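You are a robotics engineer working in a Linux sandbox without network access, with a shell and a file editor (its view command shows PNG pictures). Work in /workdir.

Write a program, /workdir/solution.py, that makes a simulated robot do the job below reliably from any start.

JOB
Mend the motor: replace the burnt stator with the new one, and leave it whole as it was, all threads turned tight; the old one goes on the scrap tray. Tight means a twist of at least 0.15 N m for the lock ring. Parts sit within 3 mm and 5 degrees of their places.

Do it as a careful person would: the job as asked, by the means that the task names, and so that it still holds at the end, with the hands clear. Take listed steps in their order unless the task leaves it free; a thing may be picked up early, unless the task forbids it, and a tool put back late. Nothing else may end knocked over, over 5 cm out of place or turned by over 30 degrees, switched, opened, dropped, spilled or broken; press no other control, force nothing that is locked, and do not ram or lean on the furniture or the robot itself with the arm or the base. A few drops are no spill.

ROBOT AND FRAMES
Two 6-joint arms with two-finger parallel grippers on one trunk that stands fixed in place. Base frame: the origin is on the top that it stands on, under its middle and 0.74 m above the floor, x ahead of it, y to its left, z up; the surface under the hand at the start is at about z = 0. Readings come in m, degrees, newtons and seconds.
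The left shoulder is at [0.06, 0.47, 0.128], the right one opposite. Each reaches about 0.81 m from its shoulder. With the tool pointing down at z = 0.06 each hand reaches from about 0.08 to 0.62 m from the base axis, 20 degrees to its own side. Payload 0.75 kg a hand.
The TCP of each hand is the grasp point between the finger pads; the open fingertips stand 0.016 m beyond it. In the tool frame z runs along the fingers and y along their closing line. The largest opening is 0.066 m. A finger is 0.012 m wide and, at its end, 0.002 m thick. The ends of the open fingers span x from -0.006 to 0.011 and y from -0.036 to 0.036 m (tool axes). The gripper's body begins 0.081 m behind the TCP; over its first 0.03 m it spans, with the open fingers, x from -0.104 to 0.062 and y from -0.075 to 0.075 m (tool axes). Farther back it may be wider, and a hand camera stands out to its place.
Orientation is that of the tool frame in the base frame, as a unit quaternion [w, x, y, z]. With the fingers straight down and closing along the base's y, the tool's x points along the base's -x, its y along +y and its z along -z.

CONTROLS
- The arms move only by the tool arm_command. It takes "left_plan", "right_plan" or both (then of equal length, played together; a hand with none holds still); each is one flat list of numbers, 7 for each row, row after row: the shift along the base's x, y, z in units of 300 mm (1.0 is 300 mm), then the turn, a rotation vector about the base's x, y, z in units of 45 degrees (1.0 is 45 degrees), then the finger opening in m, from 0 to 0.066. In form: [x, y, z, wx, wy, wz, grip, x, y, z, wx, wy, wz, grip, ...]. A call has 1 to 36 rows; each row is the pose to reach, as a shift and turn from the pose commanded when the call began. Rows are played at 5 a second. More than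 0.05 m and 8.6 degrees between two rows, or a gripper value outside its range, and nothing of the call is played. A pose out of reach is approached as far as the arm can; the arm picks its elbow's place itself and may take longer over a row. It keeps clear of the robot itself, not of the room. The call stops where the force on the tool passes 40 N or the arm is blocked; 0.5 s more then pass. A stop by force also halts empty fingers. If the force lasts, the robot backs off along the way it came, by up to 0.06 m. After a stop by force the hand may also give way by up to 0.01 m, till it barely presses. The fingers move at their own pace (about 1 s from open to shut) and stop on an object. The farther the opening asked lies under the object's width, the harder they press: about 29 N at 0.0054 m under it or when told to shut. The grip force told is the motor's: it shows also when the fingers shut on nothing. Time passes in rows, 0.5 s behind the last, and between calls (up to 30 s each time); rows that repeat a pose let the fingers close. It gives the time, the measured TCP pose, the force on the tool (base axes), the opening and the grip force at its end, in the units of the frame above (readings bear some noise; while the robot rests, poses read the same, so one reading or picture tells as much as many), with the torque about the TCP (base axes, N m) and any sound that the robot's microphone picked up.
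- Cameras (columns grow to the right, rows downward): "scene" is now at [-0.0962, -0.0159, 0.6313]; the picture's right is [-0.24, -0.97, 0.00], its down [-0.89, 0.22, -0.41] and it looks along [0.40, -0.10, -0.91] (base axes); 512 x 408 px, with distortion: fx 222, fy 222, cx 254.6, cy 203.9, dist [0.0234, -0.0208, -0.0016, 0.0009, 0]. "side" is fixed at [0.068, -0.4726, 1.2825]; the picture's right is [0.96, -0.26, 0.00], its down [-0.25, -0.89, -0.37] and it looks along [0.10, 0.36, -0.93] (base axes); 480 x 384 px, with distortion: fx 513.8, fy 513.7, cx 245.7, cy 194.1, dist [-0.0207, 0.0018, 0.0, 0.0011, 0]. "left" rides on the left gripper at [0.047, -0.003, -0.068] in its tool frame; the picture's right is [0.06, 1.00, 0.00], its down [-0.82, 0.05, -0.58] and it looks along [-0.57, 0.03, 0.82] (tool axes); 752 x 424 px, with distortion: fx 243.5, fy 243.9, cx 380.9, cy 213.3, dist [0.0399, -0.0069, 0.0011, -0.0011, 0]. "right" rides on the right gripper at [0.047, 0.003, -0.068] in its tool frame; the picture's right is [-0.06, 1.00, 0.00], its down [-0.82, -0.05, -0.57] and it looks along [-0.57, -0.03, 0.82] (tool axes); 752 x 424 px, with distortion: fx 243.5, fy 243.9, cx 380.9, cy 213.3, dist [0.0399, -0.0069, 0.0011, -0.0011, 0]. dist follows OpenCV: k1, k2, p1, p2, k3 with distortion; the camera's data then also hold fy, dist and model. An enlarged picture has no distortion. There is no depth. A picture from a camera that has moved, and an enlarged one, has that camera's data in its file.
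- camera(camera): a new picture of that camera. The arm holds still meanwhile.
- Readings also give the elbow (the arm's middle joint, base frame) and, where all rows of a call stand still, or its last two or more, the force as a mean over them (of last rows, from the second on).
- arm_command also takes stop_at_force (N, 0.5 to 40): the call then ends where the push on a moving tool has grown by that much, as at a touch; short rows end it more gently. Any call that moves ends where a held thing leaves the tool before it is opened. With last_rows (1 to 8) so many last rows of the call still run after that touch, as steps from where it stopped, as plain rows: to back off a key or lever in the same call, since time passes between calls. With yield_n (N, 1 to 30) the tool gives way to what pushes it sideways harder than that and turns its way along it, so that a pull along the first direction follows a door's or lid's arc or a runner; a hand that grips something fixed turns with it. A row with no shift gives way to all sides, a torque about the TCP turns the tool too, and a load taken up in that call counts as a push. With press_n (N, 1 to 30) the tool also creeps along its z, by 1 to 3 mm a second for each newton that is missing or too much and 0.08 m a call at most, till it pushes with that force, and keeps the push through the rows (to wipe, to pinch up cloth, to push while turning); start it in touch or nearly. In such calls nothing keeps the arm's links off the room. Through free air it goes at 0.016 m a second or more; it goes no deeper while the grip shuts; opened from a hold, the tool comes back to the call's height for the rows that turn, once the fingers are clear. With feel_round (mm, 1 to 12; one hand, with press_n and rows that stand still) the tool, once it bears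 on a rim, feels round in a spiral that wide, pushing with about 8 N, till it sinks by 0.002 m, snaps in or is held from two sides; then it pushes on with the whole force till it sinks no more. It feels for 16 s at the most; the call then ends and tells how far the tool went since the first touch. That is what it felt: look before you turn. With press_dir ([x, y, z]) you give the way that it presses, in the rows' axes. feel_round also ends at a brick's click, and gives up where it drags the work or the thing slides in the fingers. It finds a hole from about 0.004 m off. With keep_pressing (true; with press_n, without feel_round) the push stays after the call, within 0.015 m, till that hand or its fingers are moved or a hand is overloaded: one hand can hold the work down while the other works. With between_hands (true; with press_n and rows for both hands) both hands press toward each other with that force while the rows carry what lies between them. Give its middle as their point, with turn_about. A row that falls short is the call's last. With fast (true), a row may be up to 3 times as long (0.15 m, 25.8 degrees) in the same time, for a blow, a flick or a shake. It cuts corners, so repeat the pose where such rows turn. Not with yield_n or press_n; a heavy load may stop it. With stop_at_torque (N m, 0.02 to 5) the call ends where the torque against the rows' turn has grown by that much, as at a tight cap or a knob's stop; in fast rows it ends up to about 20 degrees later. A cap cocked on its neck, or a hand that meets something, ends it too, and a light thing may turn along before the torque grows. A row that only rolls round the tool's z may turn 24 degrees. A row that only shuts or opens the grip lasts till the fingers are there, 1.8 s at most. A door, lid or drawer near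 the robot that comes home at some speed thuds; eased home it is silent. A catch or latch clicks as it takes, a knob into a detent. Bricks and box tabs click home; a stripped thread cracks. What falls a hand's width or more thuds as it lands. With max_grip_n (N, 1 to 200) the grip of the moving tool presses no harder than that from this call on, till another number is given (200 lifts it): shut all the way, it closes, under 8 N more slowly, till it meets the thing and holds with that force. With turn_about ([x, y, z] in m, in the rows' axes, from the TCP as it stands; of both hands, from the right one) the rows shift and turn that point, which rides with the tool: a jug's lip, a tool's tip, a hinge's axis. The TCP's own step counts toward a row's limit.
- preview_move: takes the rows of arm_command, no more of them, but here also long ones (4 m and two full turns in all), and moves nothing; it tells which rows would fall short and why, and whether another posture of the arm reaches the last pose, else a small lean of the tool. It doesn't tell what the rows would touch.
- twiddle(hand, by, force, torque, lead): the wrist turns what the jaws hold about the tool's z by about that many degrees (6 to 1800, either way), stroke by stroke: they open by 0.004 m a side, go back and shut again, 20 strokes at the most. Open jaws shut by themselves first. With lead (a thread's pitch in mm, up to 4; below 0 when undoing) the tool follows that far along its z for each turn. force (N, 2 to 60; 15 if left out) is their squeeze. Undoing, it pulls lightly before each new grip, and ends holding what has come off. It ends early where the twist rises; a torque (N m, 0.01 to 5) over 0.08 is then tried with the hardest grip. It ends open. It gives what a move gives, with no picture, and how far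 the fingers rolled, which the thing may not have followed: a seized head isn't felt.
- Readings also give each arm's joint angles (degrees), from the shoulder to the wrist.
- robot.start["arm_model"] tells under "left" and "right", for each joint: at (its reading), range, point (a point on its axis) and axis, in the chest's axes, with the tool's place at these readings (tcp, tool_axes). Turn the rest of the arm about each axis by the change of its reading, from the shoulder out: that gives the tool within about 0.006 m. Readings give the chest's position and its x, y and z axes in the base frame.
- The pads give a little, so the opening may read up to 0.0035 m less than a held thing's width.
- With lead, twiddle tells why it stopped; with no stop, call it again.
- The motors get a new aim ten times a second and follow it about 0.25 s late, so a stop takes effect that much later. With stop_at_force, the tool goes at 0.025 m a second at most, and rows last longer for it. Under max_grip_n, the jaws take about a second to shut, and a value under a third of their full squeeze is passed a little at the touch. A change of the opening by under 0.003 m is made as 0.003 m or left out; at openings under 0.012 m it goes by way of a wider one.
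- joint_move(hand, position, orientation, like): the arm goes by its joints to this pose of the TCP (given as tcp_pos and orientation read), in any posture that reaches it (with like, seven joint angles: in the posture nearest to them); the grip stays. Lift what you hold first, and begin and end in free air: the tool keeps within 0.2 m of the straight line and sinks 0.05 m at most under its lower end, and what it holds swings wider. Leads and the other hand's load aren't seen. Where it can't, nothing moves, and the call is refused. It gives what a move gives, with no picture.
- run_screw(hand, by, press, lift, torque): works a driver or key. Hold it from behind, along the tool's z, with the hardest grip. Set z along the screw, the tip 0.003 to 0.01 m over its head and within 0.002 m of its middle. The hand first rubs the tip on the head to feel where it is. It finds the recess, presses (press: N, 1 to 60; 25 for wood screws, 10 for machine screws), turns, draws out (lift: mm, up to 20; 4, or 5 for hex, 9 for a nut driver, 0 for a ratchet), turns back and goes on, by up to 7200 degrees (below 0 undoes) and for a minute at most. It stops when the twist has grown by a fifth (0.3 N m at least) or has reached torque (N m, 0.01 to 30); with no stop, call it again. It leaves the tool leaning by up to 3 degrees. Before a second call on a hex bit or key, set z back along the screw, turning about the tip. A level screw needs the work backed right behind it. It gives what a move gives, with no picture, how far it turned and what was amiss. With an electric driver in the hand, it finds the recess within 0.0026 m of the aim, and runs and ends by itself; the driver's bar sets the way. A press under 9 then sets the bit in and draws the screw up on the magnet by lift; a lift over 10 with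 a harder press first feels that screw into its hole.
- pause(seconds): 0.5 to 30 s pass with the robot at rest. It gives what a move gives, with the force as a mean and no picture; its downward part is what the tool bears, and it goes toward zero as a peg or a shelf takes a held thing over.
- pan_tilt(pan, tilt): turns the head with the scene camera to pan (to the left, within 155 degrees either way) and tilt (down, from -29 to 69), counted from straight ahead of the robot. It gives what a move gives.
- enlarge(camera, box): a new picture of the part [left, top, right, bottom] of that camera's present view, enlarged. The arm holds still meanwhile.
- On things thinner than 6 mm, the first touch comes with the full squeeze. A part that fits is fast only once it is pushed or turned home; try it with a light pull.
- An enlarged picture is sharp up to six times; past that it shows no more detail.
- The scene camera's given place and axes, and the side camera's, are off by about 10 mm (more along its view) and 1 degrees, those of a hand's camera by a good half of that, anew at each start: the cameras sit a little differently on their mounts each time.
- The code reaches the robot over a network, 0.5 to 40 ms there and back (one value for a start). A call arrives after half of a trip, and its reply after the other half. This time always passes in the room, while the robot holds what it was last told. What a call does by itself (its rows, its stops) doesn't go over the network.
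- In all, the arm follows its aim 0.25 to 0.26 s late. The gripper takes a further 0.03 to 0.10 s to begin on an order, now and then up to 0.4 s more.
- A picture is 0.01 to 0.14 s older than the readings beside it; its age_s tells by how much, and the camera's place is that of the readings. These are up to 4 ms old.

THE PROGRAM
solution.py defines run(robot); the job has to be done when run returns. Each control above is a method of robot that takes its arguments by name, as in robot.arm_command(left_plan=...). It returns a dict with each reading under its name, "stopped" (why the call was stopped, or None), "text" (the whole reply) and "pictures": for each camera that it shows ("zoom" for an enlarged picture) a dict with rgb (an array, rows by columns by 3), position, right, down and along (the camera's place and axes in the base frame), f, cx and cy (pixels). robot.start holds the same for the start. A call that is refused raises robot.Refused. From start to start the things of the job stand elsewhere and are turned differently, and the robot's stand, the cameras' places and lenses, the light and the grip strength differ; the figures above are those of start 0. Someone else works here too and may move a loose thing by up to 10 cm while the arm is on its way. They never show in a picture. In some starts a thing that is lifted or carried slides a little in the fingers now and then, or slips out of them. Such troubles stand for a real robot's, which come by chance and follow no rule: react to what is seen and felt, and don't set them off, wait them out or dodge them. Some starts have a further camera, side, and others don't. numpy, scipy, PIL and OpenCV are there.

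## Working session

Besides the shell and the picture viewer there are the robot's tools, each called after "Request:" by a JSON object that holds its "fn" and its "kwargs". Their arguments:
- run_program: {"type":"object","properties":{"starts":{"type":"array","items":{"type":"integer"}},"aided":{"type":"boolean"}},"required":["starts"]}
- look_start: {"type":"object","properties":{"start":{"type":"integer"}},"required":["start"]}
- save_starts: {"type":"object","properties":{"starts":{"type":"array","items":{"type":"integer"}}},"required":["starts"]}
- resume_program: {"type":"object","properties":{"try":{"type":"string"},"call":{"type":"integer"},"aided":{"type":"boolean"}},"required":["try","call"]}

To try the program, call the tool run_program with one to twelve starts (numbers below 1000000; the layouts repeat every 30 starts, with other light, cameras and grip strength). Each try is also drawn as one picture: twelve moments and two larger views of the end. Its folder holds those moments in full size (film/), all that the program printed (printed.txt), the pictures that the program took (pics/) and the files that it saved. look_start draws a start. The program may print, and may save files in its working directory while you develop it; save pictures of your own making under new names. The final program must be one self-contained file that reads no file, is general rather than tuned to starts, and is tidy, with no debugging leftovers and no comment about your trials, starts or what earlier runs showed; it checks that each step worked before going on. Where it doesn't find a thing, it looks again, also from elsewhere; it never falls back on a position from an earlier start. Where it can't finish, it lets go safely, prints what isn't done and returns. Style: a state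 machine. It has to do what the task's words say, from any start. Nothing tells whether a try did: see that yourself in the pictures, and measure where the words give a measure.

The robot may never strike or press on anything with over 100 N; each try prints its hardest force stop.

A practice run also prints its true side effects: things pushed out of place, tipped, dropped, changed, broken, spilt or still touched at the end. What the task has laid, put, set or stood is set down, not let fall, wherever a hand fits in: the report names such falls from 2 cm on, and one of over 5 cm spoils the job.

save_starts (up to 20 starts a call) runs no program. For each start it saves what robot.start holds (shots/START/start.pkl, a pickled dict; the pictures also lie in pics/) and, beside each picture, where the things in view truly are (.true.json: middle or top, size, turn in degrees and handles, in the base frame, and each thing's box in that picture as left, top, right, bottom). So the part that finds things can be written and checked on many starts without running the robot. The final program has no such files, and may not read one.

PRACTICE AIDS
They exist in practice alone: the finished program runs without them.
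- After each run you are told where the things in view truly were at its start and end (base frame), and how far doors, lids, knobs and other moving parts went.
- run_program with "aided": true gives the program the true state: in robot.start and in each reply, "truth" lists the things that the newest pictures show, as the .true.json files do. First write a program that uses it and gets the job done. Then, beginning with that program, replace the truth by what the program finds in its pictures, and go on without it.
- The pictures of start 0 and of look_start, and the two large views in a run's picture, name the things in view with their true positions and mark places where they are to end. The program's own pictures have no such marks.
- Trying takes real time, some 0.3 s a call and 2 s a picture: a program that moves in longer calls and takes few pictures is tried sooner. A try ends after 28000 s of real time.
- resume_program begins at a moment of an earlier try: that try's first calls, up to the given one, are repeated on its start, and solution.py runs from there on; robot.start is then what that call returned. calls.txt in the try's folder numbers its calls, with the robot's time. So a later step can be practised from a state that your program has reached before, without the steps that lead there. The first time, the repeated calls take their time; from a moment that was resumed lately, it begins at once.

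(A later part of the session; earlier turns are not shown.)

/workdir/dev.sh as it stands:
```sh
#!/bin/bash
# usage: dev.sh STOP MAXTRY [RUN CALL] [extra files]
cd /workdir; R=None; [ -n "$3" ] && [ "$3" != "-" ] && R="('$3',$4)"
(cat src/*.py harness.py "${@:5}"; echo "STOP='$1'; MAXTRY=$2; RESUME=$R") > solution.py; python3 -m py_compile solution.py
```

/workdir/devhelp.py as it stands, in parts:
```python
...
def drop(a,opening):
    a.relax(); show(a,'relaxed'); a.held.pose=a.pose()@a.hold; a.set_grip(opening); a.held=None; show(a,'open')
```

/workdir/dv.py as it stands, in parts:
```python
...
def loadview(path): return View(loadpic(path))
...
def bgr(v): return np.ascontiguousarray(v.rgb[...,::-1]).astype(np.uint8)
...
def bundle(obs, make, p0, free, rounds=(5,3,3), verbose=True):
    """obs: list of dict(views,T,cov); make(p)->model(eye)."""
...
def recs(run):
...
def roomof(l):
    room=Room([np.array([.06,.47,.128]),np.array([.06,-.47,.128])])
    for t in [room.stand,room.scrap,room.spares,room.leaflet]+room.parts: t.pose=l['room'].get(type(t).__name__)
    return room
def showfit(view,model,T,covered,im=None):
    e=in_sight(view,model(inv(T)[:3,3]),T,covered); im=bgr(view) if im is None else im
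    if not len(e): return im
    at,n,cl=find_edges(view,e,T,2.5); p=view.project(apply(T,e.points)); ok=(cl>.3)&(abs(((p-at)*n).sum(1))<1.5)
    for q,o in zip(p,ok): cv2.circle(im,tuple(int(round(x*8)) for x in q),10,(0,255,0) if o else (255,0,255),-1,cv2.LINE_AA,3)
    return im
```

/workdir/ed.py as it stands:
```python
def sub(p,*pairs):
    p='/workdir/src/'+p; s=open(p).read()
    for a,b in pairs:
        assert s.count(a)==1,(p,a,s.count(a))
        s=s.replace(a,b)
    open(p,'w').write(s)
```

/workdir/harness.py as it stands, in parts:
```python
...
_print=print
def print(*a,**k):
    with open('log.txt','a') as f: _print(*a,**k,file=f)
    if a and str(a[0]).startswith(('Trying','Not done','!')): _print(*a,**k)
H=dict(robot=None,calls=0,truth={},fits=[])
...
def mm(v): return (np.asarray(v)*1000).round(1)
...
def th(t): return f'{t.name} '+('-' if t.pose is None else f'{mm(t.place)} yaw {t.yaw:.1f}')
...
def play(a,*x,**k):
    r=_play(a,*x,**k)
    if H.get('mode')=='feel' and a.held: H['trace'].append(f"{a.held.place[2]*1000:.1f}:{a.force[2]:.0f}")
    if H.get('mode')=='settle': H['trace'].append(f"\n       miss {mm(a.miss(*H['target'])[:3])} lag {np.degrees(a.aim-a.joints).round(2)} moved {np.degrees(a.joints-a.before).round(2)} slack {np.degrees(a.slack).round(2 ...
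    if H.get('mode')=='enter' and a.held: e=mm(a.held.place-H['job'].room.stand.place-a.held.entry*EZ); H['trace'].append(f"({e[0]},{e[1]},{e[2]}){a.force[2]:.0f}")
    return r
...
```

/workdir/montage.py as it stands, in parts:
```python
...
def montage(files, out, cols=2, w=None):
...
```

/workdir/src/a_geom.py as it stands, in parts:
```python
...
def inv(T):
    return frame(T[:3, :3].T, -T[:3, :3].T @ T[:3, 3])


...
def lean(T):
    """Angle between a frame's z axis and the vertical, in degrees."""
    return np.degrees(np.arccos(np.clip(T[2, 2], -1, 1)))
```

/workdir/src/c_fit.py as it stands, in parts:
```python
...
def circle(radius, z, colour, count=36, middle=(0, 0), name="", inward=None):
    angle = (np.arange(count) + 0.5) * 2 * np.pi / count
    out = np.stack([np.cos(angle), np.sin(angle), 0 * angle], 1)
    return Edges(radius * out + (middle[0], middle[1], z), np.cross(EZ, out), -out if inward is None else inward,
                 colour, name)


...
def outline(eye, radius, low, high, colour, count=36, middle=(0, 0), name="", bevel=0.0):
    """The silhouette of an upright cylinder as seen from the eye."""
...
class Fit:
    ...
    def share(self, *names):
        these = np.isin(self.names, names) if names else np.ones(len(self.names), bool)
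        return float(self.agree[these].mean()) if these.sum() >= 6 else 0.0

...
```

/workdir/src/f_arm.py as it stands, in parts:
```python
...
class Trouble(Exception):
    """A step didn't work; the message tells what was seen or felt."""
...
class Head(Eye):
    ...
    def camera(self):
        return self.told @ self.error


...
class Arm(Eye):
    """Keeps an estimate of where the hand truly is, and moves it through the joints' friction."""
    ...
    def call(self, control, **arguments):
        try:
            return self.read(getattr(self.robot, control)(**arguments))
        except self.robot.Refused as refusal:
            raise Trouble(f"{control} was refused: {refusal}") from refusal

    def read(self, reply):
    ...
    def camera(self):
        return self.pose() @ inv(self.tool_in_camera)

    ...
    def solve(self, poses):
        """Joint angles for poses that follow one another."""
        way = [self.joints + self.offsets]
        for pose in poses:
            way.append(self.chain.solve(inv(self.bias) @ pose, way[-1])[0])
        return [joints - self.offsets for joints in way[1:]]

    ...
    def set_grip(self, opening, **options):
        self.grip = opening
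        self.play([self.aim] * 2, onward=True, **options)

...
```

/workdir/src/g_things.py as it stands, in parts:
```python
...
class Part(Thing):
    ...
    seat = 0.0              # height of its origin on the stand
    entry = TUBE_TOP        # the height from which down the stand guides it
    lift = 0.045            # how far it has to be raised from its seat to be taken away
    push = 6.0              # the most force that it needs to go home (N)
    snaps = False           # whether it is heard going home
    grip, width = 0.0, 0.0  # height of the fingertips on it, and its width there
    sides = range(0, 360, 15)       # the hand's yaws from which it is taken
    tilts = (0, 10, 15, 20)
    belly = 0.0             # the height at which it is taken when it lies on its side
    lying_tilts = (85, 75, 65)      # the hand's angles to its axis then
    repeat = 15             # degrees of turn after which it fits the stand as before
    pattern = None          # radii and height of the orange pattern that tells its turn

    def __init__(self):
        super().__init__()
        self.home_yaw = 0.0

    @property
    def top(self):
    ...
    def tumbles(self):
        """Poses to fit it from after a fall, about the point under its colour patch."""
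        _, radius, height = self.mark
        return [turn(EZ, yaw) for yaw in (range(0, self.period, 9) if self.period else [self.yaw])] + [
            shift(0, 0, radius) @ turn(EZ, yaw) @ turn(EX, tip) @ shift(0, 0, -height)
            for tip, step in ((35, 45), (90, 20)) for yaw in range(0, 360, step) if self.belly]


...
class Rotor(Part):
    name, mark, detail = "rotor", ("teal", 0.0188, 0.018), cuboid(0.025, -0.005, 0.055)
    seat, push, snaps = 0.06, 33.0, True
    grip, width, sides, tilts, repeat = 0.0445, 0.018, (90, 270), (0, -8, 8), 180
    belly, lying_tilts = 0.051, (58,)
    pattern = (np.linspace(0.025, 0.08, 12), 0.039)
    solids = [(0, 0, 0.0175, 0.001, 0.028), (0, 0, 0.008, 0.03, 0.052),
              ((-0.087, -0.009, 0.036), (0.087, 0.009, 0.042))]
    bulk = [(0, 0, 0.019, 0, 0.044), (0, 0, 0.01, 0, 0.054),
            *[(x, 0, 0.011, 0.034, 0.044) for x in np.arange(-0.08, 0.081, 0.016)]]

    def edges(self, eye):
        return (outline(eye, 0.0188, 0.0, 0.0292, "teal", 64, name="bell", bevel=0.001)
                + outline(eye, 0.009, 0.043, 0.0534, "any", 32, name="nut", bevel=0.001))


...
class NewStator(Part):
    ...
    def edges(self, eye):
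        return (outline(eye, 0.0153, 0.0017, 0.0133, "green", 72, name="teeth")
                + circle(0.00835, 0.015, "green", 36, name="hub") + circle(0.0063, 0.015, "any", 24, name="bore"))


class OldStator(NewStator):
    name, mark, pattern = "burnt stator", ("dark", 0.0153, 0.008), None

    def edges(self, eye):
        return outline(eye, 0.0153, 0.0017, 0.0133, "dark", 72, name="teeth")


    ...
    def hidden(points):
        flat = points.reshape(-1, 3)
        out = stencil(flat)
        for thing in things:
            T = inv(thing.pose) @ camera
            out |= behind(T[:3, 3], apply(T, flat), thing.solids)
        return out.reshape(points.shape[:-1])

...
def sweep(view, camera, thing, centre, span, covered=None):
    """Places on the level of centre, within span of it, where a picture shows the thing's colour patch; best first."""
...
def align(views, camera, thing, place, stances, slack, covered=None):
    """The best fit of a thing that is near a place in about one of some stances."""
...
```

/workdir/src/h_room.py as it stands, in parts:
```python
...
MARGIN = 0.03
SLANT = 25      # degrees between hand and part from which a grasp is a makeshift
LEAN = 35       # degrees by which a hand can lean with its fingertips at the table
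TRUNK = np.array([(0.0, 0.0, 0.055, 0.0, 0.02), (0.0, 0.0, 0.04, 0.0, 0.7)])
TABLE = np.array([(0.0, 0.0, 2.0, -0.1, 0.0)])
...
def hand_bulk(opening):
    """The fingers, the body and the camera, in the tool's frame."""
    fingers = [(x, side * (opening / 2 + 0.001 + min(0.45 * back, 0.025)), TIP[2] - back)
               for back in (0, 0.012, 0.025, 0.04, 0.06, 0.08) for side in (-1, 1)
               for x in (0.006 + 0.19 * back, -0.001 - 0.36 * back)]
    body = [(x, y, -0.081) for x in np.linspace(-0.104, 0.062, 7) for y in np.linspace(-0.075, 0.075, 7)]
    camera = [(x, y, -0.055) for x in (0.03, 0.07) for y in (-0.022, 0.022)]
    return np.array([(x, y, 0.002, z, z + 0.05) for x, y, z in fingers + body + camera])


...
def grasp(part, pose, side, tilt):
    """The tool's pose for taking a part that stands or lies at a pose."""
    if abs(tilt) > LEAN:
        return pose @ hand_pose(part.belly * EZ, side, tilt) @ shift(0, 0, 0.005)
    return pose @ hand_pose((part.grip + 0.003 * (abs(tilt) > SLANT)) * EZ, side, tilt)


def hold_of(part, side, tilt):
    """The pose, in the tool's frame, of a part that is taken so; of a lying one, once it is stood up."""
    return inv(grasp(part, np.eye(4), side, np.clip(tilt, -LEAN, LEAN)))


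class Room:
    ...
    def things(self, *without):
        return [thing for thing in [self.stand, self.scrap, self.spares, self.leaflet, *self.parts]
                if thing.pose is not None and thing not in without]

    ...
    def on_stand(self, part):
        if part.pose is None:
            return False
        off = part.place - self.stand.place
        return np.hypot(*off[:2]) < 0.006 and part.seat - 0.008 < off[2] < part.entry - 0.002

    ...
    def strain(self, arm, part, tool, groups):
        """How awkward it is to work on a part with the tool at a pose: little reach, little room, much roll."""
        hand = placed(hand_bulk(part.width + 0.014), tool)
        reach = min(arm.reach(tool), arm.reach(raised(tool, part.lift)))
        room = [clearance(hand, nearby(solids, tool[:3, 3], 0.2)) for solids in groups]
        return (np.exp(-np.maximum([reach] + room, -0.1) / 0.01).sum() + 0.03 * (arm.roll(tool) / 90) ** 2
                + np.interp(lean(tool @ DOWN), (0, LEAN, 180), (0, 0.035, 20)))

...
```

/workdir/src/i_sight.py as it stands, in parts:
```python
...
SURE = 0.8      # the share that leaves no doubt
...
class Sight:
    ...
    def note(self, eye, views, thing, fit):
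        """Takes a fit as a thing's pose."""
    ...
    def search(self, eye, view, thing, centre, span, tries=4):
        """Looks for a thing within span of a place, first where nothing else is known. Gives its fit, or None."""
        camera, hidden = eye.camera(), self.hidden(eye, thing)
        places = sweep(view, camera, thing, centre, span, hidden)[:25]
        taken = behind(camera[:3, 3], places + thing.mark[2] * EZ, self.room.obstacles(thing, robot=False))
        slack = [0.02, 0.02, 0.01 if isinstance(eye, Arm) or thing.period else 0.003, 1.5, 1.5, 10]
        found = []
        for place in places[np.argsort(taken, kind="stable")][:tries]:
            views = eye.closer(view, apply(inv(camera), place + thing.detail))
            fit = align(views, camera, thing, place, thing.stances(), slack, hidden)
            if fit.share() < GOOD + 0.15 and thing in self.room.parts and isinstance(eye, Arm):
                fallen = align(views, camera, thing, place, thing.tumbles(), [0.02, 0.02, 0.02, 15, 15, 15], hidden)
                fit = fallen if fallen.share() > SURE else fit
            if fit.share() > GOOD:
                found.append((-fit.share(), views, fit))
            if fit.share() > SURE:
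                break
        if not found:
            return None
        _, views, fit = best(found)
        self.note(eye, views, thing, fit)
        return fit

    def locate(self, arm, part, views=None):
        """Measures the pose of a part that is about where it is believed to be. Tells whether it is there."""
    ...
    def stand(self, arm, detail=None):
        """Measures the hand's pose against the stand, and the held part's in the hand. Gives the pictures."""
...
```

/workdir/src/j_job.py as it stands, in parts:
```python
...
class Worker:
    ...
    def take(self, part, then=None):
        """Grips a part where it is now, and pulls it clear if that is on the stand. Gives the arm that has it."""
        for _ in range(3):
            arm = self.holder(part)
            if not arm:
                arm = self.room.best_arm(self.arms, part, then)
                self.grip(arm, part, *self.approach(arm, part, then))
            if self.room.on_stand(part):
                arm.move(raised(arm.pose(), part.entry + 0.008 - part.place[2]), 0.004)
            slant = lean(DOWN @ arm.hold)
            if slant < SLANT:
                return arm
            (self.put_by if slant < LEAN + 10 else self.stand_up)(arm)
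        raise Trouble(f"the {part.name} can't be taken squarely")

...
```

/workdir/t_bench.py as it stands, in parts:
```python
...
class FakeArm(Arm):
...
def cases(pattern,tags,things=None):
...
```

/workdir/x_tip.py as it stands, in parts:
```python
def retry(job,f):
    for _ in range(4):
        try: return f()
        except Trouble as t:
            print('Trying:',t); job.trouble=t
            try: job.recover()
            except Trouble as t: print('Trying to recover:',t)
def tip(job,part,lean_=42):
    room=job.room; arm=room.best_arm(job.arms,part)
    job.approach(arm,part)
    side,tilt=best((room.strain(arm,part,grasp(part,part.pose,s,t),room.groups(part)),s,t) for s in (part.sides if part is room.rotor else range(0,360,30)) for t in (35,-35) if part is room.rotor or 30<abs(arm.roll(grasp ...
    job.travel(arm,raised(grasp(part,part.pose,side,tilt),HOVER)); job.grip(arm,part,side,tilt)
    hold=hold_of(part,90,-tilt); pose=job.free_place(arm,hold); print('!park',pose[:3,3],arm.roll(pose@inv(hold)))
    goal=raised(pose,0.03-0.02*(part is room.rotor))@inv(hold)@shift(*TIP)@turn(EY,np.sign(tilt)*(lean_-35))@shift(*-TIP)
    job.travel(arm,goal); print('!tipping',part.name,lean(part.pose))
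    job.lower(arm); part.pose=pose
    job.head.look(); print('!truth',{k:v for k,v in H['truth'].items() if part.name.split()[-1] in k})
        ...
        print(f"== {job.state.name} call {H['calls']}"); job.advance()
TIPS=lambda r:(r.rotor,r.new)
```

```bash
cd /workdir && cut -c1-210 runs/042_start3/log.txt | sed -n '/== take rotor/,+9p;/== take new/,$p' | grep -v believed; ls runs/042_start3/pics | head -14 | tr '\n' ' '
```

```text
== take rotor 261
  [264] fly: miss [-1.4 -2.2 -0.6] l tip=[472.  559.7  95.1] roll=-0 lean=[ 0.2 -8.4] F=[-6.9 -0.6 -1. ] w=0.0657
  [266] search: left False 0.69/90 rotor [470.5 557.4   0. ] yaw -78.0 moved [0. 0. 0.]
Trying: the rotor isn't seen where it was expected
  [272] fly: miss [-1.5 -0.2 -0.7] l tip=[432.9 549.3 200.7] roll=-0 lean=[-0.2  0.4] F=[ 2.8  0.7 -0.7] w=0.0657
  [274] search: left False 0.72/90 rotor [470.5 557.4   0. ] yaw -78.0 moved [0. 0. 0.]
  [276] fly: miss [-2.9 -2.  -5. ] l tip=[372.6 472.1 255. ] roll=-0 lean=[ 0.1 -1. ] F=[5.9 0.2 2.9] w=0.0657
  [282] search: scene False 0.25/24 rotor [470.5 557.4   0. ] yaw -78.0 moved [0. 0. 0.]
  [288] search: scene False 0.53/24 rotor [470.5 557.4   0. ] yaw -78.0 moved [0. 0. 0.]
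  [294] search: scene False 0.51/24 rotor [470.5 557.4   0. ] yaw -78.0 moved [0. 0. 0.]
== take new stator 602
  [605] fly: miss [ 0.6  0.2 -0.2] l tip=[325.4 556.4  55.2] roll=13 lean=[-0.7  1. ] F=[ 5.2  2.3 -1.2] w=0.0658
  [608] search: left False 0.67/180 new stator [326.  556.6   0. ] yaw 18.0 moved [0. 0. 0.]
Trying: the new stator isn't seen where it was expected
  [614] fly: miss [-1.2 -1.2  3.3] l tip=[327.2 557.9 196.7] roll=-0 lean=[-0.2  0.4] F=[ 1.7  0.8 -1.7] w=0.0658
  [618] search: left True 0.84/270 new stator [321.8 561.4  21.9] yaw 18.2 moved [-4.2  4.8 21.9]
  [621] fly: miss [ 0.9  0.3 -1.3] l tip=[323.1 554.5  68.2] roll=-86 lean=[-0.2  5.2] F=[ 0.4 -0.1  2.7] w=0.0658
  [623] locate: True 0.62/7 new stator [324.2 561.   18. ] yaw 18.0 moved [ 2.4 -0.4 -3.9]
  [627] locate: True 0.63/7 new stator [324.9 560.6  17.1] yaw 18.2 moved [ 0.7 -0.4 -0.9]
  [632] grip: tilt 85 hold [ 3.8 -0.8 -4.8] l tip=[328.4 552.9  12. ] roll=-86 lean=[0.2 4.4] F=[4.3 0.3 0.5] w=0.0294 part=[324.9 560.6  17.1] lean 89.6 yaw 18.2
  [634] fly: miss [-1.2  1.6 -1.6] l tip=[346.2 561.3  39.6] roll=-82 lean=[ -0.5 -34.7] F=[2.1 0.  1.9] w=0.0294 part=[338.2 566.9  38.2] lean 50.5 yaw 50.0
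  [648] feel: True 35.8:2 34.1:2 31.5:3 29.9:2 27.2:3 25.3:2 23.8:3 22.4:2 20.7:2 18.6:3 16.4:3 14.7:2 12.6:4 12.4:9
  [651] release: l tip=[347.7 563.1  13.8] roll=-82 lean=[ -0.3 -35.1] F=[ 0.5 -1.2 -2.5] w=0.0293 part=[339.7 568.6  12.4] lean 50.1 yaw 50.5
  [654] fly: miss [ 2.  -0.4  1.4] l tip=[343.  563.2  53.6] roll=-1 lean=[1.1 1.6] F=[-6.  -1.2 -0.6] w=0.066
  [656] search: left True 0.96/6 new stator [341.8 570.6   2.4] yaw -143.2 moved [-3.3  7.8  2.4]
  [660] locate: True 0.93/1 new stator [342.4 570.3   1.8] yaw -143.7 moved [ 0.7 -0.3 -0.6]
  [662] grip: tilt 0 hold [0.6 1.1 0.5] l tip=[343.2 569.3   7.3] roll=-13 lean=[-0.  -0.1] F=[-0.6  1.2  6.3] w=0.0298 part=[342.4 570.3   1.8] lean 0.0 yaw -143.7
  [664] fly: miss [ 0.4 -2.9 -0.6] l tip=[350.  549.8  36.2] roll=-0 lean=[ 0.6 -0.1] F=[-1.5  0.6 -1.2] w=0.0298 part=[349.1 550.7  30.7] lean 0.6 yaw -135.1
  [666] hold: 0.95 [-0.6 -1.1  0.5] [-0.3 -1.6  0. ] l tip=[350.  549.8  36.2] roll=-0 lean=[ 0.6 -0.1] F=[-1.5  0.6 -1.2] w=0.0298 part=[349.9 549.8  30.1] lean 1.9 yaw -135.1
  [674] feel: True 11.2:1 9.4:2 7.3:2 5.2:2 2.6:2 1.6:4 1.3:11
  [677] release: l tip=[350.  547.2   7.8] roll=1 lean=[-0.3  1.3] F=[-1.9 -1.3 -4.3] w=0.0298 part=[349.8 547.2   1.8] lean 0.2 yaw -134.1
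  [679] locate: True 0.97/1 new stator [349.2 547.    2. ] yaw -133.5 moved [-0.6 -0.2  0.2]
!done new stator 679 new stator [349.2 547.    2. ] yaw -133.5
== FIT_STATOR call 679
  [682] fly: miss [-1.2 -0.3 -0.8] l tip=[350.3 547.2  57.8] roll=19 lean=[  0.4 -10.3] F=[4.6 2.2 0.4] w=0.0658
  [684] search: left True 0.92/6 new stator [348.9 547.5   2. ] yaw -134.3 moved [-0.3  0.5  0. ]
  [688] locate: True 0.87/1 new stator [349.4 547.4   1.4] yaw -134.9 moved [ 0.5 -0.1 -0.6]
  [690] grip: tilt 10 hold [ 0.2 -0.5  0.3] l tip=[349.3 547.9   6.7] roll=18 lean=[-0.1 -9.7] F=[ 0.1 -0.5  2.4] w=0.029 part=[349.4 547.4   1.4] lean 0.0 yaw -134.9
  [694] fly: miss [-4.7  1.1 -2.3] l tip=[199.9   3.7 114.8] roll=-37 lean=[  0.3 -10. ] F=[ 0.8 -1.6  2.2] w=0.029 part=[199.5   3.9 109.5] lean 0.4 yaw 86.1
  [696] hold: 0.82 [-0.   0.1 -0. ] [ 0.   0.1 -0. ] l tip=[199.9   3.7 114.8] roll=-37 lean=[  0.3 -10. ] F=[ 0.8 -1.6  2.2] w=0.029 part=[200.1   3.5 109.4] lean 1.1 yaw 86.1
  [696] stand: 0.90/4 corr [-0.3  1.5 -0. ] [-0.3 -0.2  0.3] thrust stand [194.8   5.    0. ] yaw -4.2
  [700] hold: 0.76 [ 0.   0.  -0.3] [ 0.1 -0.3 -0. ] l tip=[194.9   4.9 103.6] roll=-37 lean=[-0.4 -9.7] F=[ 0.8 -1.   1.7] w=0.029 part=[195.    4.7  98.1] lean 0.2 yaw 85.9
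  [700] stand: 0.91/4 corr [ 0. -0. -0.] [-0.1 -0.   0. ] thrust stand [194.8   5.    0. ] yaw -4.2
  [704] hold: 0.75 [ 0.2  0.1 -0.6] [-0.  -0.2  0. ] l tip=[194.5   5.2  98.4] roll=-37 lean=[-0.7 -9.3] F=[ 1.6 -4.2 -1.4] w=0.029 part=[194.6   5.2  92.9] lean 0.4 yaw 85.6
  [704] stand: 0.90/4 corr [0.1 0.2 0.1] [ 0. -0. -0.] thrust stand [194.8   5.    0. ] yaw -4.2
  [712] enter: True (0.6,-0.8,6.0)0 (-0.4,0.7,5.1)1 (-0.0,-0.1,4.9)2 (-0.2,0.2,3.7)2 (-0.9,-0.0,1.8)2 (0.6,0.0,-1.1)2 (0.1,-0.3,-2.2)2 (0.0,-0.4,-4.1)2
  [726] feel: True 81.7:2 79.7:2 78.1:3 75.8:2 73.8:3 71.9:2 70.1:2 68.0:3 66.1:3 64.2:3 62.8:5 62.7:10 62.7:7 62.7:13
  [729] release: l tip=[194.2   5.2  70.4] roll=-38 lean=[-0.5 -9.6] F=[-1.1  4.2 -3. ] w=0.029 part=[194.2   5.2  65. ] lean 0.1 yaw 85.4
  [731] stand: 0.89/2 corr [ 0.1 -0.  -0.2] [ 0.1  0.  -0. ] thrust stand [194.8   5.    0. ] yaw -4.2
  [731] locate: True 0.79/1 new stator [194.8   5.   62.9] yaw 84.6 moved [ 0.   0.  -2.1]
263_zoom.json 263_zoom.png 269_left.json 269_left.png 270_zoom.json 270_zoom.png 275_left.json 275_left.png 276_zoom.json 276_zoom.png 302_scene.json 302_scene.png 306_left.json 306_left.png 
```

```bash
cd /workdir && cat > t_x.py <<'E'
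from t_bench import *
run='runs/042_start3'; ims=[]
for l in recs(run):
    if l['call'] in (266,274,608,618,623,627) :
        room=roomof(l); th=next(t for t in room.things() if type(t).__name__==l['thing'])
        for f in l['files'][-1:]:
            v=loadview(f); ims.append(showfit(v,th.model,inv(l['cam'])@l['pose'],None) if l['call']>610 else bgr(v))
montage(ims,'v/a.png',3,480)
E
python3 t_x.py
```

```text
(no output)
```

View /workdir/v/a.png

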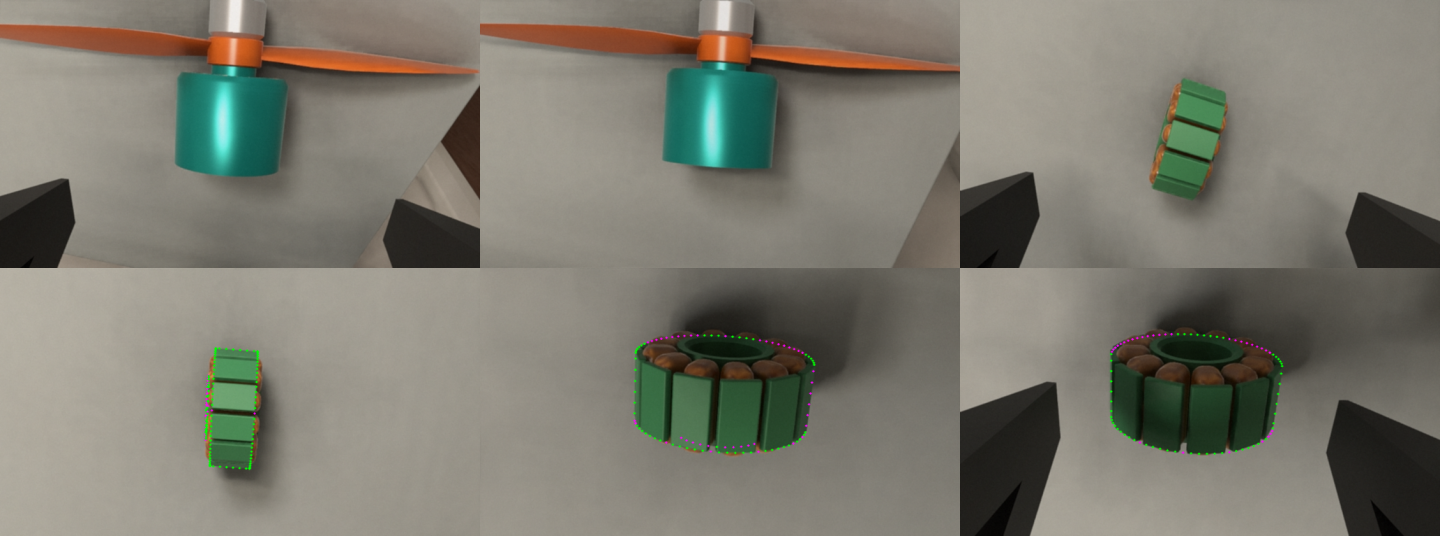

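```bash
cd /workdir && cat > e1.py <<'E'
from ed import sub
sub('g_things.py',
('''    belly = 0.0             # the height at which it is taken when it lies on its side
    lying_tilts = (85, 75, 65)      # the hand's angles to its axis then
''','''    belly, repose = 0.0, 90         # when it lies on its side: the height at which it is taken, and its axis' lean
    lying_tilts, stoop = (85, 75, 65), 35   # the hand's angles to its axis then, and the hand's lean to stand it up
    proof = 0.6             # the share of its edges that has to agree before it is taken to have tumbled
'''),
('''for tip, step in ((35, 45), (90, 20))''','''for tip, step in ((35, 45), (self.repose, 20))'''),
('''    belly, lying_tilts = 0.051, (58,)
''','''    belly, repose, lying_tilts, stoop = 0.051, 111, (73,), 55
'''),
('''    name, mark, pattern = "burnt stator", ("dark", 0.0153, 0.008), None
''','''    name, mark, pattern, proof = "burnt stator", ("dark", 0.0153, 0.008), None, 0.8
'''),
('''        return (outline(eye, 0.0153, 0.0017, 0.0133, "green", 72, name="teeth")
                + circle(0.00835, 0.015, "green", 36, name="hub") + circle(0.0063, 0.015, "any", 24, name="bore"))
''','''        face = 0.015 * (eye[2] > 0.0075)
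        return (outline(eye, 0.0153, 0.0017, 0.0133, "green", 72, name="teeth")
                + circle(0.00835, face, "green", 36, name="hub") + circle(0.0063, face, "any", 24, name="bore"))
'''))
sub('h_room.py',
('''SLANT = 25      # degrees between hand and part from which a grasp is a makeshift
LEAN = 35       # degrees by which a hand can lean with its fingertips at the table
''','''SLANT, ACROSS = 25, 60      # degrees between hand and part from which a grasp is a makeshift, and one of a lying part
'''),
('''    if abs(tilt) > LEAN:
''','''    if abs(tilt) > ACROSS:
'''),
('np.clip(tilt, -LEAN, LEAN)','np.clip(tilt, -part.stoop, part.stoop)'),
('(0, LEAN, 180), (0, 0.035, 20)','(0, 38, 180), (0, 0.038, 20)'),
('''    return np.array([(x, y, 0.002, z, z + 0.05) for x, y, z in fingers + body + camera])''',
'''    wrist = [(x, y, z) for x in (-0.04, 0.04) for y in (-0.04, 0.04) for z in (-0.14, -0.2)]
    return np.array([(x, y, 0.002, z, z + 0.05) for x, y, z in fingers + body + camera + wrist])'''),
('The fingers, the body and the camera, in','The fingers, the body, the camera and the wrist, in'))
sub('j_job.py',
('slant < LEAN + 10','slant < 45'),('* LEAN)','* part.stoop)'))
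sub('i_sight.py',('fit = fallen if fallen.share() > SURE else fit','fit = fallen if fallen.share() > max(fit.share() + 0.1, thing.proof) else fit'))
E
python3 e1.py; cat > t_x.py <<'E'
from t_bench import *
ims=[]
for run,l,vs,room,th in cases('runs/042_start3',['search','locate'],['Rotor','NewStator']):
    if l['call'] not in (266,274,608,618,623,627,331,337,343,349,355): continue
    arm=FakeArm(l,vs); S=Sight(room); got=[]; note=S.note; S.note=lambda e,v,t,f:(got.append(f),note(e,v,t,f)); t0=time.time()
    r=S.search(arm,vs[0],th,th.place*(1,1,0),(.2,.2),1) if l['tag']=='search' else S.locate(arm,th,vs)
    print(l['call'],l['tag'],th.name,bool(r),got and round(got[0].share(),2),th.place,round(lean(th.pose),1),round(th.yaw),f'{time.time()-t0:.1f}s')
    if got: ims.append(showfit(vs[-1],th.model,got[0].pose,None))
montage(ims,'v/a.png',3,480)
E
python3 t_x.py
```

```text
266 search rotor True 0.7 [0.499  0.5666 0.033 ] 111.0 -78 1.7s
274 search rotor True 0.74 [0.4971 0.5663 0.0355] 111.2 -78 1.8s
608 search new stator False [] [0.326  0.5566 0.    ] 0.0 18 2.1s
618 search new stator False [] [0.326  0.5566 0.    ] 0.0 18 1.6s
623 locate new stator True 0.65 [0.3244 0.5607 0.0167] 90.7 18 0.2s
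627 locate new stator True 0.65 [0.3249 0.5605 0.0167] 89.9 19 0.2s
```

View /workdir/v/a.png

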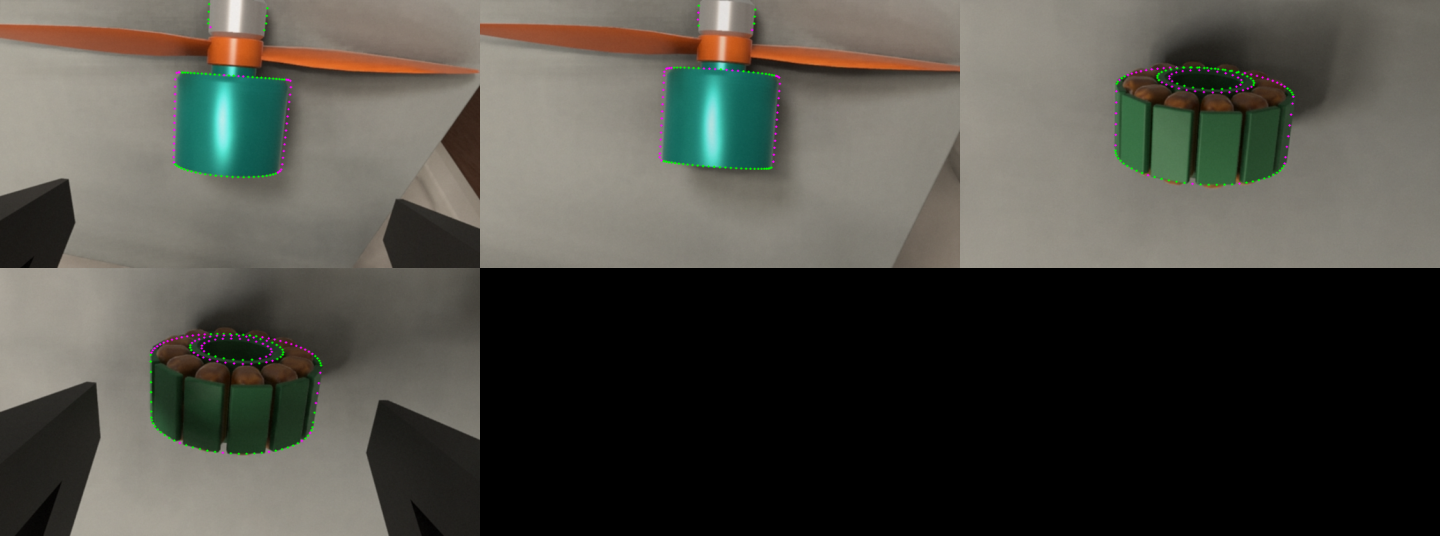

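```bash
cd /workdir && cat > t_x.py <<'E'
from t_bench import *
run='runs/042_start3'; obs=[]; ims=[]
for l in recs(run):
    if l['call'] not in (266,274,608,618): continue
    room=roomof(l); th=next(t for t in room.things() if type(t).__name__==l['thing']); th.pose=l['pre']
    vs=[loadview(f) for f in l['files']]; arm=FakeArm(l,vs); S=Sight(room); hid=S.hidden(arm,th); cam=l['cam']
    places=sweep(vs[0],cam,th,th.place*(1,1,0),(.2,.2),hid); print(l['call'],places[:4].round(3).tolist())
    p=min(places[:4],key=lambda p:np.linalg.norm(p-th.place))
    f=align(vs,cam,th,p,th.tumbles(),[0.02, 0.02, 0.02, 15, 15, 15],hid); T=cam@f.pose; print('  ',round(f.share(),2),{str(n):round(f.share(n),2) for n in set(f.names)},T[:3,3],lean(T))
    ims.append(showfit(vs[-1],th.model,f.pose,None))
    if l['thing']=='Rotor': obs.append(dict(views=vs[-1:],T=f.pose,cam=cam))
mk=lambda p:lambda eye: outline(eye,.0188,0,p['h'],'teal',128,name='bell',bevel=p['b'])+outline(eye,p['rn'],p['n0'],.0534,'any',64,name='nut',bevel=.001)
bundle(obs,mk,dict(h=.0292,b=.001,rn=.009,n0=.043),['h','b','rn','n0'],rounds=(8,5,3,3))
for o in obs: T=o['cam']@o['T']; print(T[:3,3],lean(T))
montage(ims[2:],'v/a.png',2,600)
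E
python3 t_x.py
```

```text
266 [[0.49, 0.564, 0.0]]
   0.7 {'bell': 0.69, 'nut': 0.73} [0.499  0.5666 0.033 ] 111.00662655753014
274 [[0.49, 0.564, 0.0]]
   0.74 {'bell': 0.8, 'nut': 0.41} [0.4971 0.5663 0.0355] 111.20988524473043
608 [[0.463, 0.596, 0.0], [0.33, 0.556, 0.0], [0.356, 0.663, 0.0], [0.401, 0.663, 0.0]]
   0.67 {'bore': 0.77, 'teeth': 0.73, 'hub': 0.47} [0.329  0.5474 0.0187] 88.78801398091883
618 [[0.299, 0.443, 0.0], [0.463, 0.591, 0.0], [0.325, 0.556, 0.0], [0.432, 0.703, 0.0]]
   0.84 {'bore': 0.9, 'teeth': 0.99, 'hub': 0.47} [0.3218 0.5614 0.0219] 90.32650609274795
{'h': '30.65+-0.07', 'b': '0.06+-0.28', 'rn': '9.24+-0.04', 'n0': '44.79+-0.16'}
{'bell': (0.86, 0.21), 'nut': (0.71, 0.46)}
[0.5034 0.5674 0.0259] 111.46343080968646
[0.5027 0.568  0.022 ] 110.48359296505818
```

View /workdir/v/a.png

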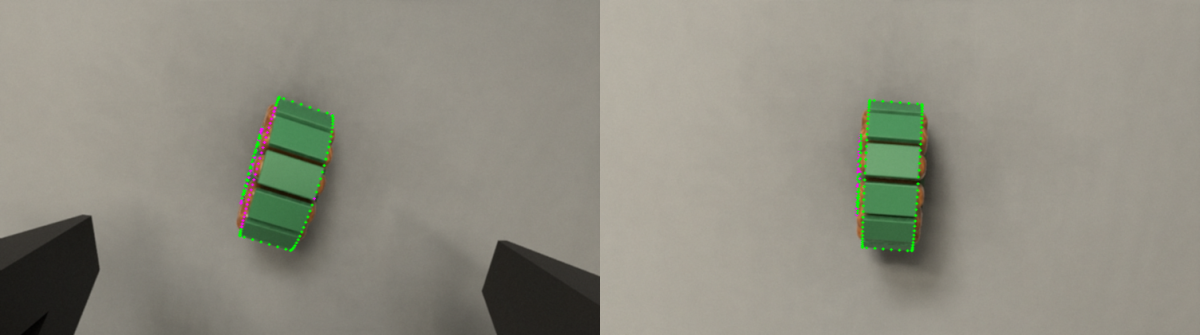

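```bash
cd /workdir && python3 - <<'E'
from ed import sub
sub('g_things.py',('''        return (outline(eye, 0.0188, 0.0, 0.0292, "teal", 64, name="bell", bevel=0.001)
''','''        shoulder = 0.0302 if np.hypot(*eye[:2]) > 1.5 * eye[2] else 0.0292
        return (outline(eye, 0.0188, 0.0, shoulder, "teal", 64, name="bell", bevel=0.001)
'''))
s=open('x_tip.py').read().replace("(r.rotor,r.new)","(r.rotor,)").replace("hold=hold_of(part,90,-tilt);","hold=inv(grasp(part,np.eye(4),90,-tilt));").replace("for _ in range(4):","for _ in range(2):")
open('x_tip.py','w').write(s)
E
./dev.sh FIT_STATOR 4 034_start3 224 x_tip.py
```

```text
(no output)
```

Request:
{"fn": "resume_program", "kwargs": {"try": "034_start3", "call": 224, "aided": true}}

```text
start 3: the program ran to its end; ended at 475 s after 114 calls; force stops 0; side effects: none; picture: runs/043_start3/film.png
truly, at the start (base frame, m): thrust stand middle [0.198, 0.006, 0.043], turned -94.0 degrees; new stator middle [0.184, 0.227, 0.012], turned -78.0 degrees; propeller rotor middle [0.198, 0.006, 0.087], turned -94.0 degrees; wire guard middle [0.198, 0.006, 0.085], turned -94.0 degrees; scrap tray top [0.219, -0.198, 0.004], turned -89.0 degrees; motor leaflet middle [0.458, 0.126, 0.133], turned -89.0 degrees; scrap tray middle [0.219, -0.198, 0.014], turned -89.0 degrees; spares tray middle [0.184, 0.227, 0.007], turned -78.0 degrees
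truly, at the end (base frame, m): thrust stand middle [0.197, 0.006, 0.043], turned -94.0 degrees; new stator middle [0.184, 0.227, 0.012], turned -78.0 degrees; lock ring middle [0.297, 0.448, 0.005], turned -21.0 degrees; propeller rotor middle [0.397, 0.588, 0.027], turned -71.0 degrees; wire guard middle [0.415, -0.369, 0.073], turned 151.0 degrees; burnt stator middle [0.226, -0.199, 0.012], turned -150.0 degrees; scrap tray top [0.219, -0.198, 0.004], turned -89.0 degrees; scrap tray middle [0.219, -0.198, 0.014], turned -89.0 degrees; spares tray middle [0.184, 0.227, 0.007], turned -78.0 degrees
!park [0.4705 0.5574 0.    ] 0.0
!tipping rotor 77.14120369369031
!truth {'propeller rotor': {'name': 'propeller rotor', 'centre': [0.471, 0.57, 0.018], 'size': [0.178, 0.038, 0.053], 'yaw': -77.0, 'tilt': 111, 'foot_top_z': [-0.019, 0.055]}}
!done rotor 338 rotor [402.1 583.1  -2.2] yaw -71.0
```

```bash
cd /workdir && cut -c1-210 runs/043_start3/log.txt | sed -n '/== take rotor/,$p' | grep -v believed | head -40
```

```text
== take rotor 261
  [264] fly: miss [-1.6  0.3 -0.7] l tip=[472.1 557.1  95.2] roll=-1 lean=[ 0.2 -7.9] F=[-7.  -0.3 -1. ] w=0.0657
  [266] search: left True 0.90/90 rotor [499.6 570.6  29.2] yaw -75.1 moved [29.  13.1 29.2]
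  [269] fly: miss [ 1.6 -0.5 -0.4] l tip=[455.3 559.7  56.6] roll=3 lean=[  0.2 -38.9] F=[1.5 0.3 3. ] w=0.0657
  [271] locate: True 0.95/1 rotor [501.4 571.6  27.5] yaw -75.0 moved [ 1.8  1.1 -1.7]
  [275] locate: True 1.00/1 rotor [501.1 572.3  28.6] yaw -74.8 moved [-0.3  0.7  1.1]
  [283] grip: tilt -73 hold [-4.8 -0.7 -3.1] l tip=[458.7 561.5   7.9] roll=3 lean=[ -0.9 -37. ] F=[-2.6 -1.3  1.7] w=0.0166 part=[501.1 572.3  28.6] lean 110.2 yaw -74.8
  [285] fly: miss [-3.8 -0.2 -1.1] l tip=[430.5 568.7  78.6] roll=42 lean=[ 1.5 53.6] F=[-6.4 -4.5  0.4] w=0.0166 part=[435.5 588.3  34.7] lean 19.6 yaw -16.4
  [300] feel: True 33.2:2 32.0:2 30.3:3 27.8:2 26.3:0 23.3:2 21.5:1 19.7:1 17.8:2 16.3:2 13.2:2 10.9:2 9.3:2 9.1:4 9.0:5
  [303] release: l tip=[431.1 569.2  53. ] roll=42 lean=[ 1.4 53.5] F=[ 1.8  1.3 -3.4] w=0.0166 part=[436.1 588.9   9.1] lean 19.7 yaw -16.1
  [306] fly: miss [-1.3 -0.4 -3.3] l tip=[428.1 568.9  97.8] roll=58 lean=[ 0.4 -0.2] F=[7.  2.4 0.9] w=0.0657
  [308] search: left True 0.93/6 rotor [434.7 589.5   3.1] yaw -20.7 moved [ 7.9 21.   3.1]
  [309] fly: miss [ 3.1 -0.2  1.3] l tip=[431.6 589.6  96.3] roll=52 lean=[0.2 0.1] F=[-5.6 -2.4  0.7] w=0.0657
  [311] search: left True 0.40/90 rotor [434.7 590.7   0.5] yaw -19.9 moved [ 0.   1.3 -2.6]
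  [315] locate: True 0.91/1 rotor [435.3 590.8  -1.4] yaw -20.0 moved [ 0.6  0.1 -1.9]
  [320] grip: tilt 0 hold [0.2 0.2 0.2] l tip=[435.5 591.   43.4] roll=52 lean=[0.1 0.3] F=[-6.6 -2.  -1. ] w=0.0166 part=[435.3 590.8  -1.4] lean 0.0 yaw -20.0
  [322] fly: miss [-2.4  1.2 -3. ] l tip=[404.8 580.1  77.7] roll=-1 lean=[-1.3  1. ] F=[ 7.   1.6 -1. ] w=0.0166 part=[404.4 578.9  33. ] lean 1.6 yaw -72.4
  [324] hold: 0.94 [-0.3  0.  -0.8] [-0.2  0.  -0. ] l tip=[404.8 580.1  77.7] roll=-1 lean=[-1.3  1. ] F=[ 7.   1.6 -1. ] w=0.0166 part=[404.7 579.1  33.8] lean 1.5 yaw -72.4
  [333] feel: True 11.6:2 9.2:3 6.8:2 5.2:1 3.0:1 1.5:2 -0.5:4 -0.6:8
  [336] release: l tip=[403.5 583.4  43.8] roll=0 lean=[-0.  -0.5] F=[ 1.3  2.3 -2.5] w=0.0166 part=[404.2 583.6  -0.1] lean 0.8 yaw -71.8
  [338] locate: True 0.78/1 rotor [402.1 583.1  -2.2] yaw -71.0 moved [-2.  -0.6 -2.1]
!done rotor 338 rotor [402.1 583.1  -2.2] yaw -71.0
```

```bash
cd /workdir && grep -h -B3 "held thing left" runs/0[23]*/log.txt | grep -v "^Trying" | cut -c1-120 | grep -E "grip|stopped|pop" | head -24; cat > x_slip.py <<'E'
import random
SL=dict(left=None,seen=set(),rng=None)
_follow=Arm.follow
def follow(a,poses,onward=False,**k):
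    job=H['job']; key=job.state.name
    if SL['rng'] is None: SL['rng']=random.Random(str(H['robot'].start['left_tcp_pos'])+SEED)
    if a.held and key not in SL['seen'] and key in PSLIP and not (job.room.on_stand(a.held)):
        SL['seen'].add(key); SL['left']=SL['rng'].randint(0,22) if SL['rng'].random()<PSLIP[key] else None; SL['key']=key
    if a.held and SL['left'] is not None and SL['key']==key:
        n=SL['left']
        if n>=len(poses)-1: SL['left']=max(0,n-len(poses))
        else:
            SL['left']=None; call=a.call
            def hack(control,**kw):
                p=kw[a.name+'_plan']
                for i in range(n,len(p)//7): p[7*i+6]=a.held.width+0.012
                return call(control,**kw)
            a.call=hack
            try: a.play(a.solve(poses[:n+4]),onward)
            finally: del a.call
            a.set_grip(0.0); H['robot'].camera(camera='scene'); t=[v for k_,v in H['truth'].items() if a.held.name.split()[-1] in k_ and (a.held.name[0]==k_[0] or 'stator' not in k_)]
            print('!drop',a.held.name,'from',mm(a.held.place-job.room.stand.place).round().tolist(),'->',[(x['centre'],x.get('tilt')) for x in t])
            raise Trouble('drop')
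    return _follow(a,poses,onward,**k)
Arm.follow=follow
SEED='a'; PSLIP=dict(GUARD_OFF=.4,ROTOR_OFF=.5,RING_OFF=.4,SCRAP_STATOR=.4,FIT_STATOR=.4,RING_ON=.4,ROTOR_ON=.5,GUARD_ON=.4)
E
python3 - <<'E'
s=open('/workdir/harness.py').read()
s=s.replace("if a and str(a[0]).startswith(('Trying','Not done','!')): _print(*a,**k)","if a and str(a[0]).startswith(('Trying','Not done','!')) and not str(a[0]).endswith(': drop.'): _print(*[str(x)[:150] for x in a],**k)")
open('/workdir/harness.py','w').write(s)
E
./dev.sh END 6 - - x_slip.py
```

```text
  [492] grip: tilt 0 hold [0.4 0.3 0. ] l tip=[174.3 214.5  43.8] roll=-3 lean=[-0.1  0.2] F=[-0.6  3.5 -0.4] w=0.0167 p
      [493] stopped in row 3 (left hand): the held thing left the tool; the commanded pose is now the measured one None
  [200] grip: tilt 10 hold [-0.3  0.1 -0.7] r tip=[237.2  28.7  60.5] roll=2 lean=[ -0.2 -10. ] F=[1.  1.7 5.9] w=0.029 
      [203] stopped in row 7 (right hand): the held thing left the tool; the commanded pose is now the measured one 'thu
  [497] grip: tilt -8 hold [-0.3  1.1  1. ] r tip=[ 210.5 -210.7   44.8] roll=28 lean=[-0.2  8.2] F=[-0.8 -2.2 -0.3] w=0
      [499] stopped in row 10 (right hand): the held thing left the tool; the commanded pose is now the measured one Non
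  [490] grip: tilt -8 hold [-1.3  0.3 -0.4] l tip=[145.6 246.3  44.1] roll=49 lean=[-0.5  8.1] F=[ 2.1 -3.9 -0.6] w=0.01
      [492] stopped in row 7 (left hand): the held thing left the tool; the commanded pose is now the measured one None
  [180] grip: tilt 0 hold [-0.4  0.7 -0.9] r tip=[215.  -70.5  66.3] roll=9 lean=[ 0.2 -0.3] F=[0.8 0.5 5.2] w=0.0296 pa
      [181] stopped in row 10 (right hand): the held thing left the tool; the commanded pose is now the measured one Non
  [180] grip: tilt 0 hold [ 0.1 -0.4 -1.3] r tip=[214.  -69.7  65.9] roll=8 lean=[0.3 0. ] F=[1.6 4.  7.2] w=0.0296 part
      [181] stopped in row 10 (right hand): the held thing left the tool; the commanded pose is now the measured one Non
  [200] grip: tilt 10 hold [-1.7 -0.1 -1.5] r tip=[236.7  27.6  65.5] roll=2 lean=[ 0.  -9.7] F=[-1.3 -5.6  1.4] w=0.029
      [203] stopped in row 7 (right hand): the held thing left the tool; the commanded pose is now the measured one None
```

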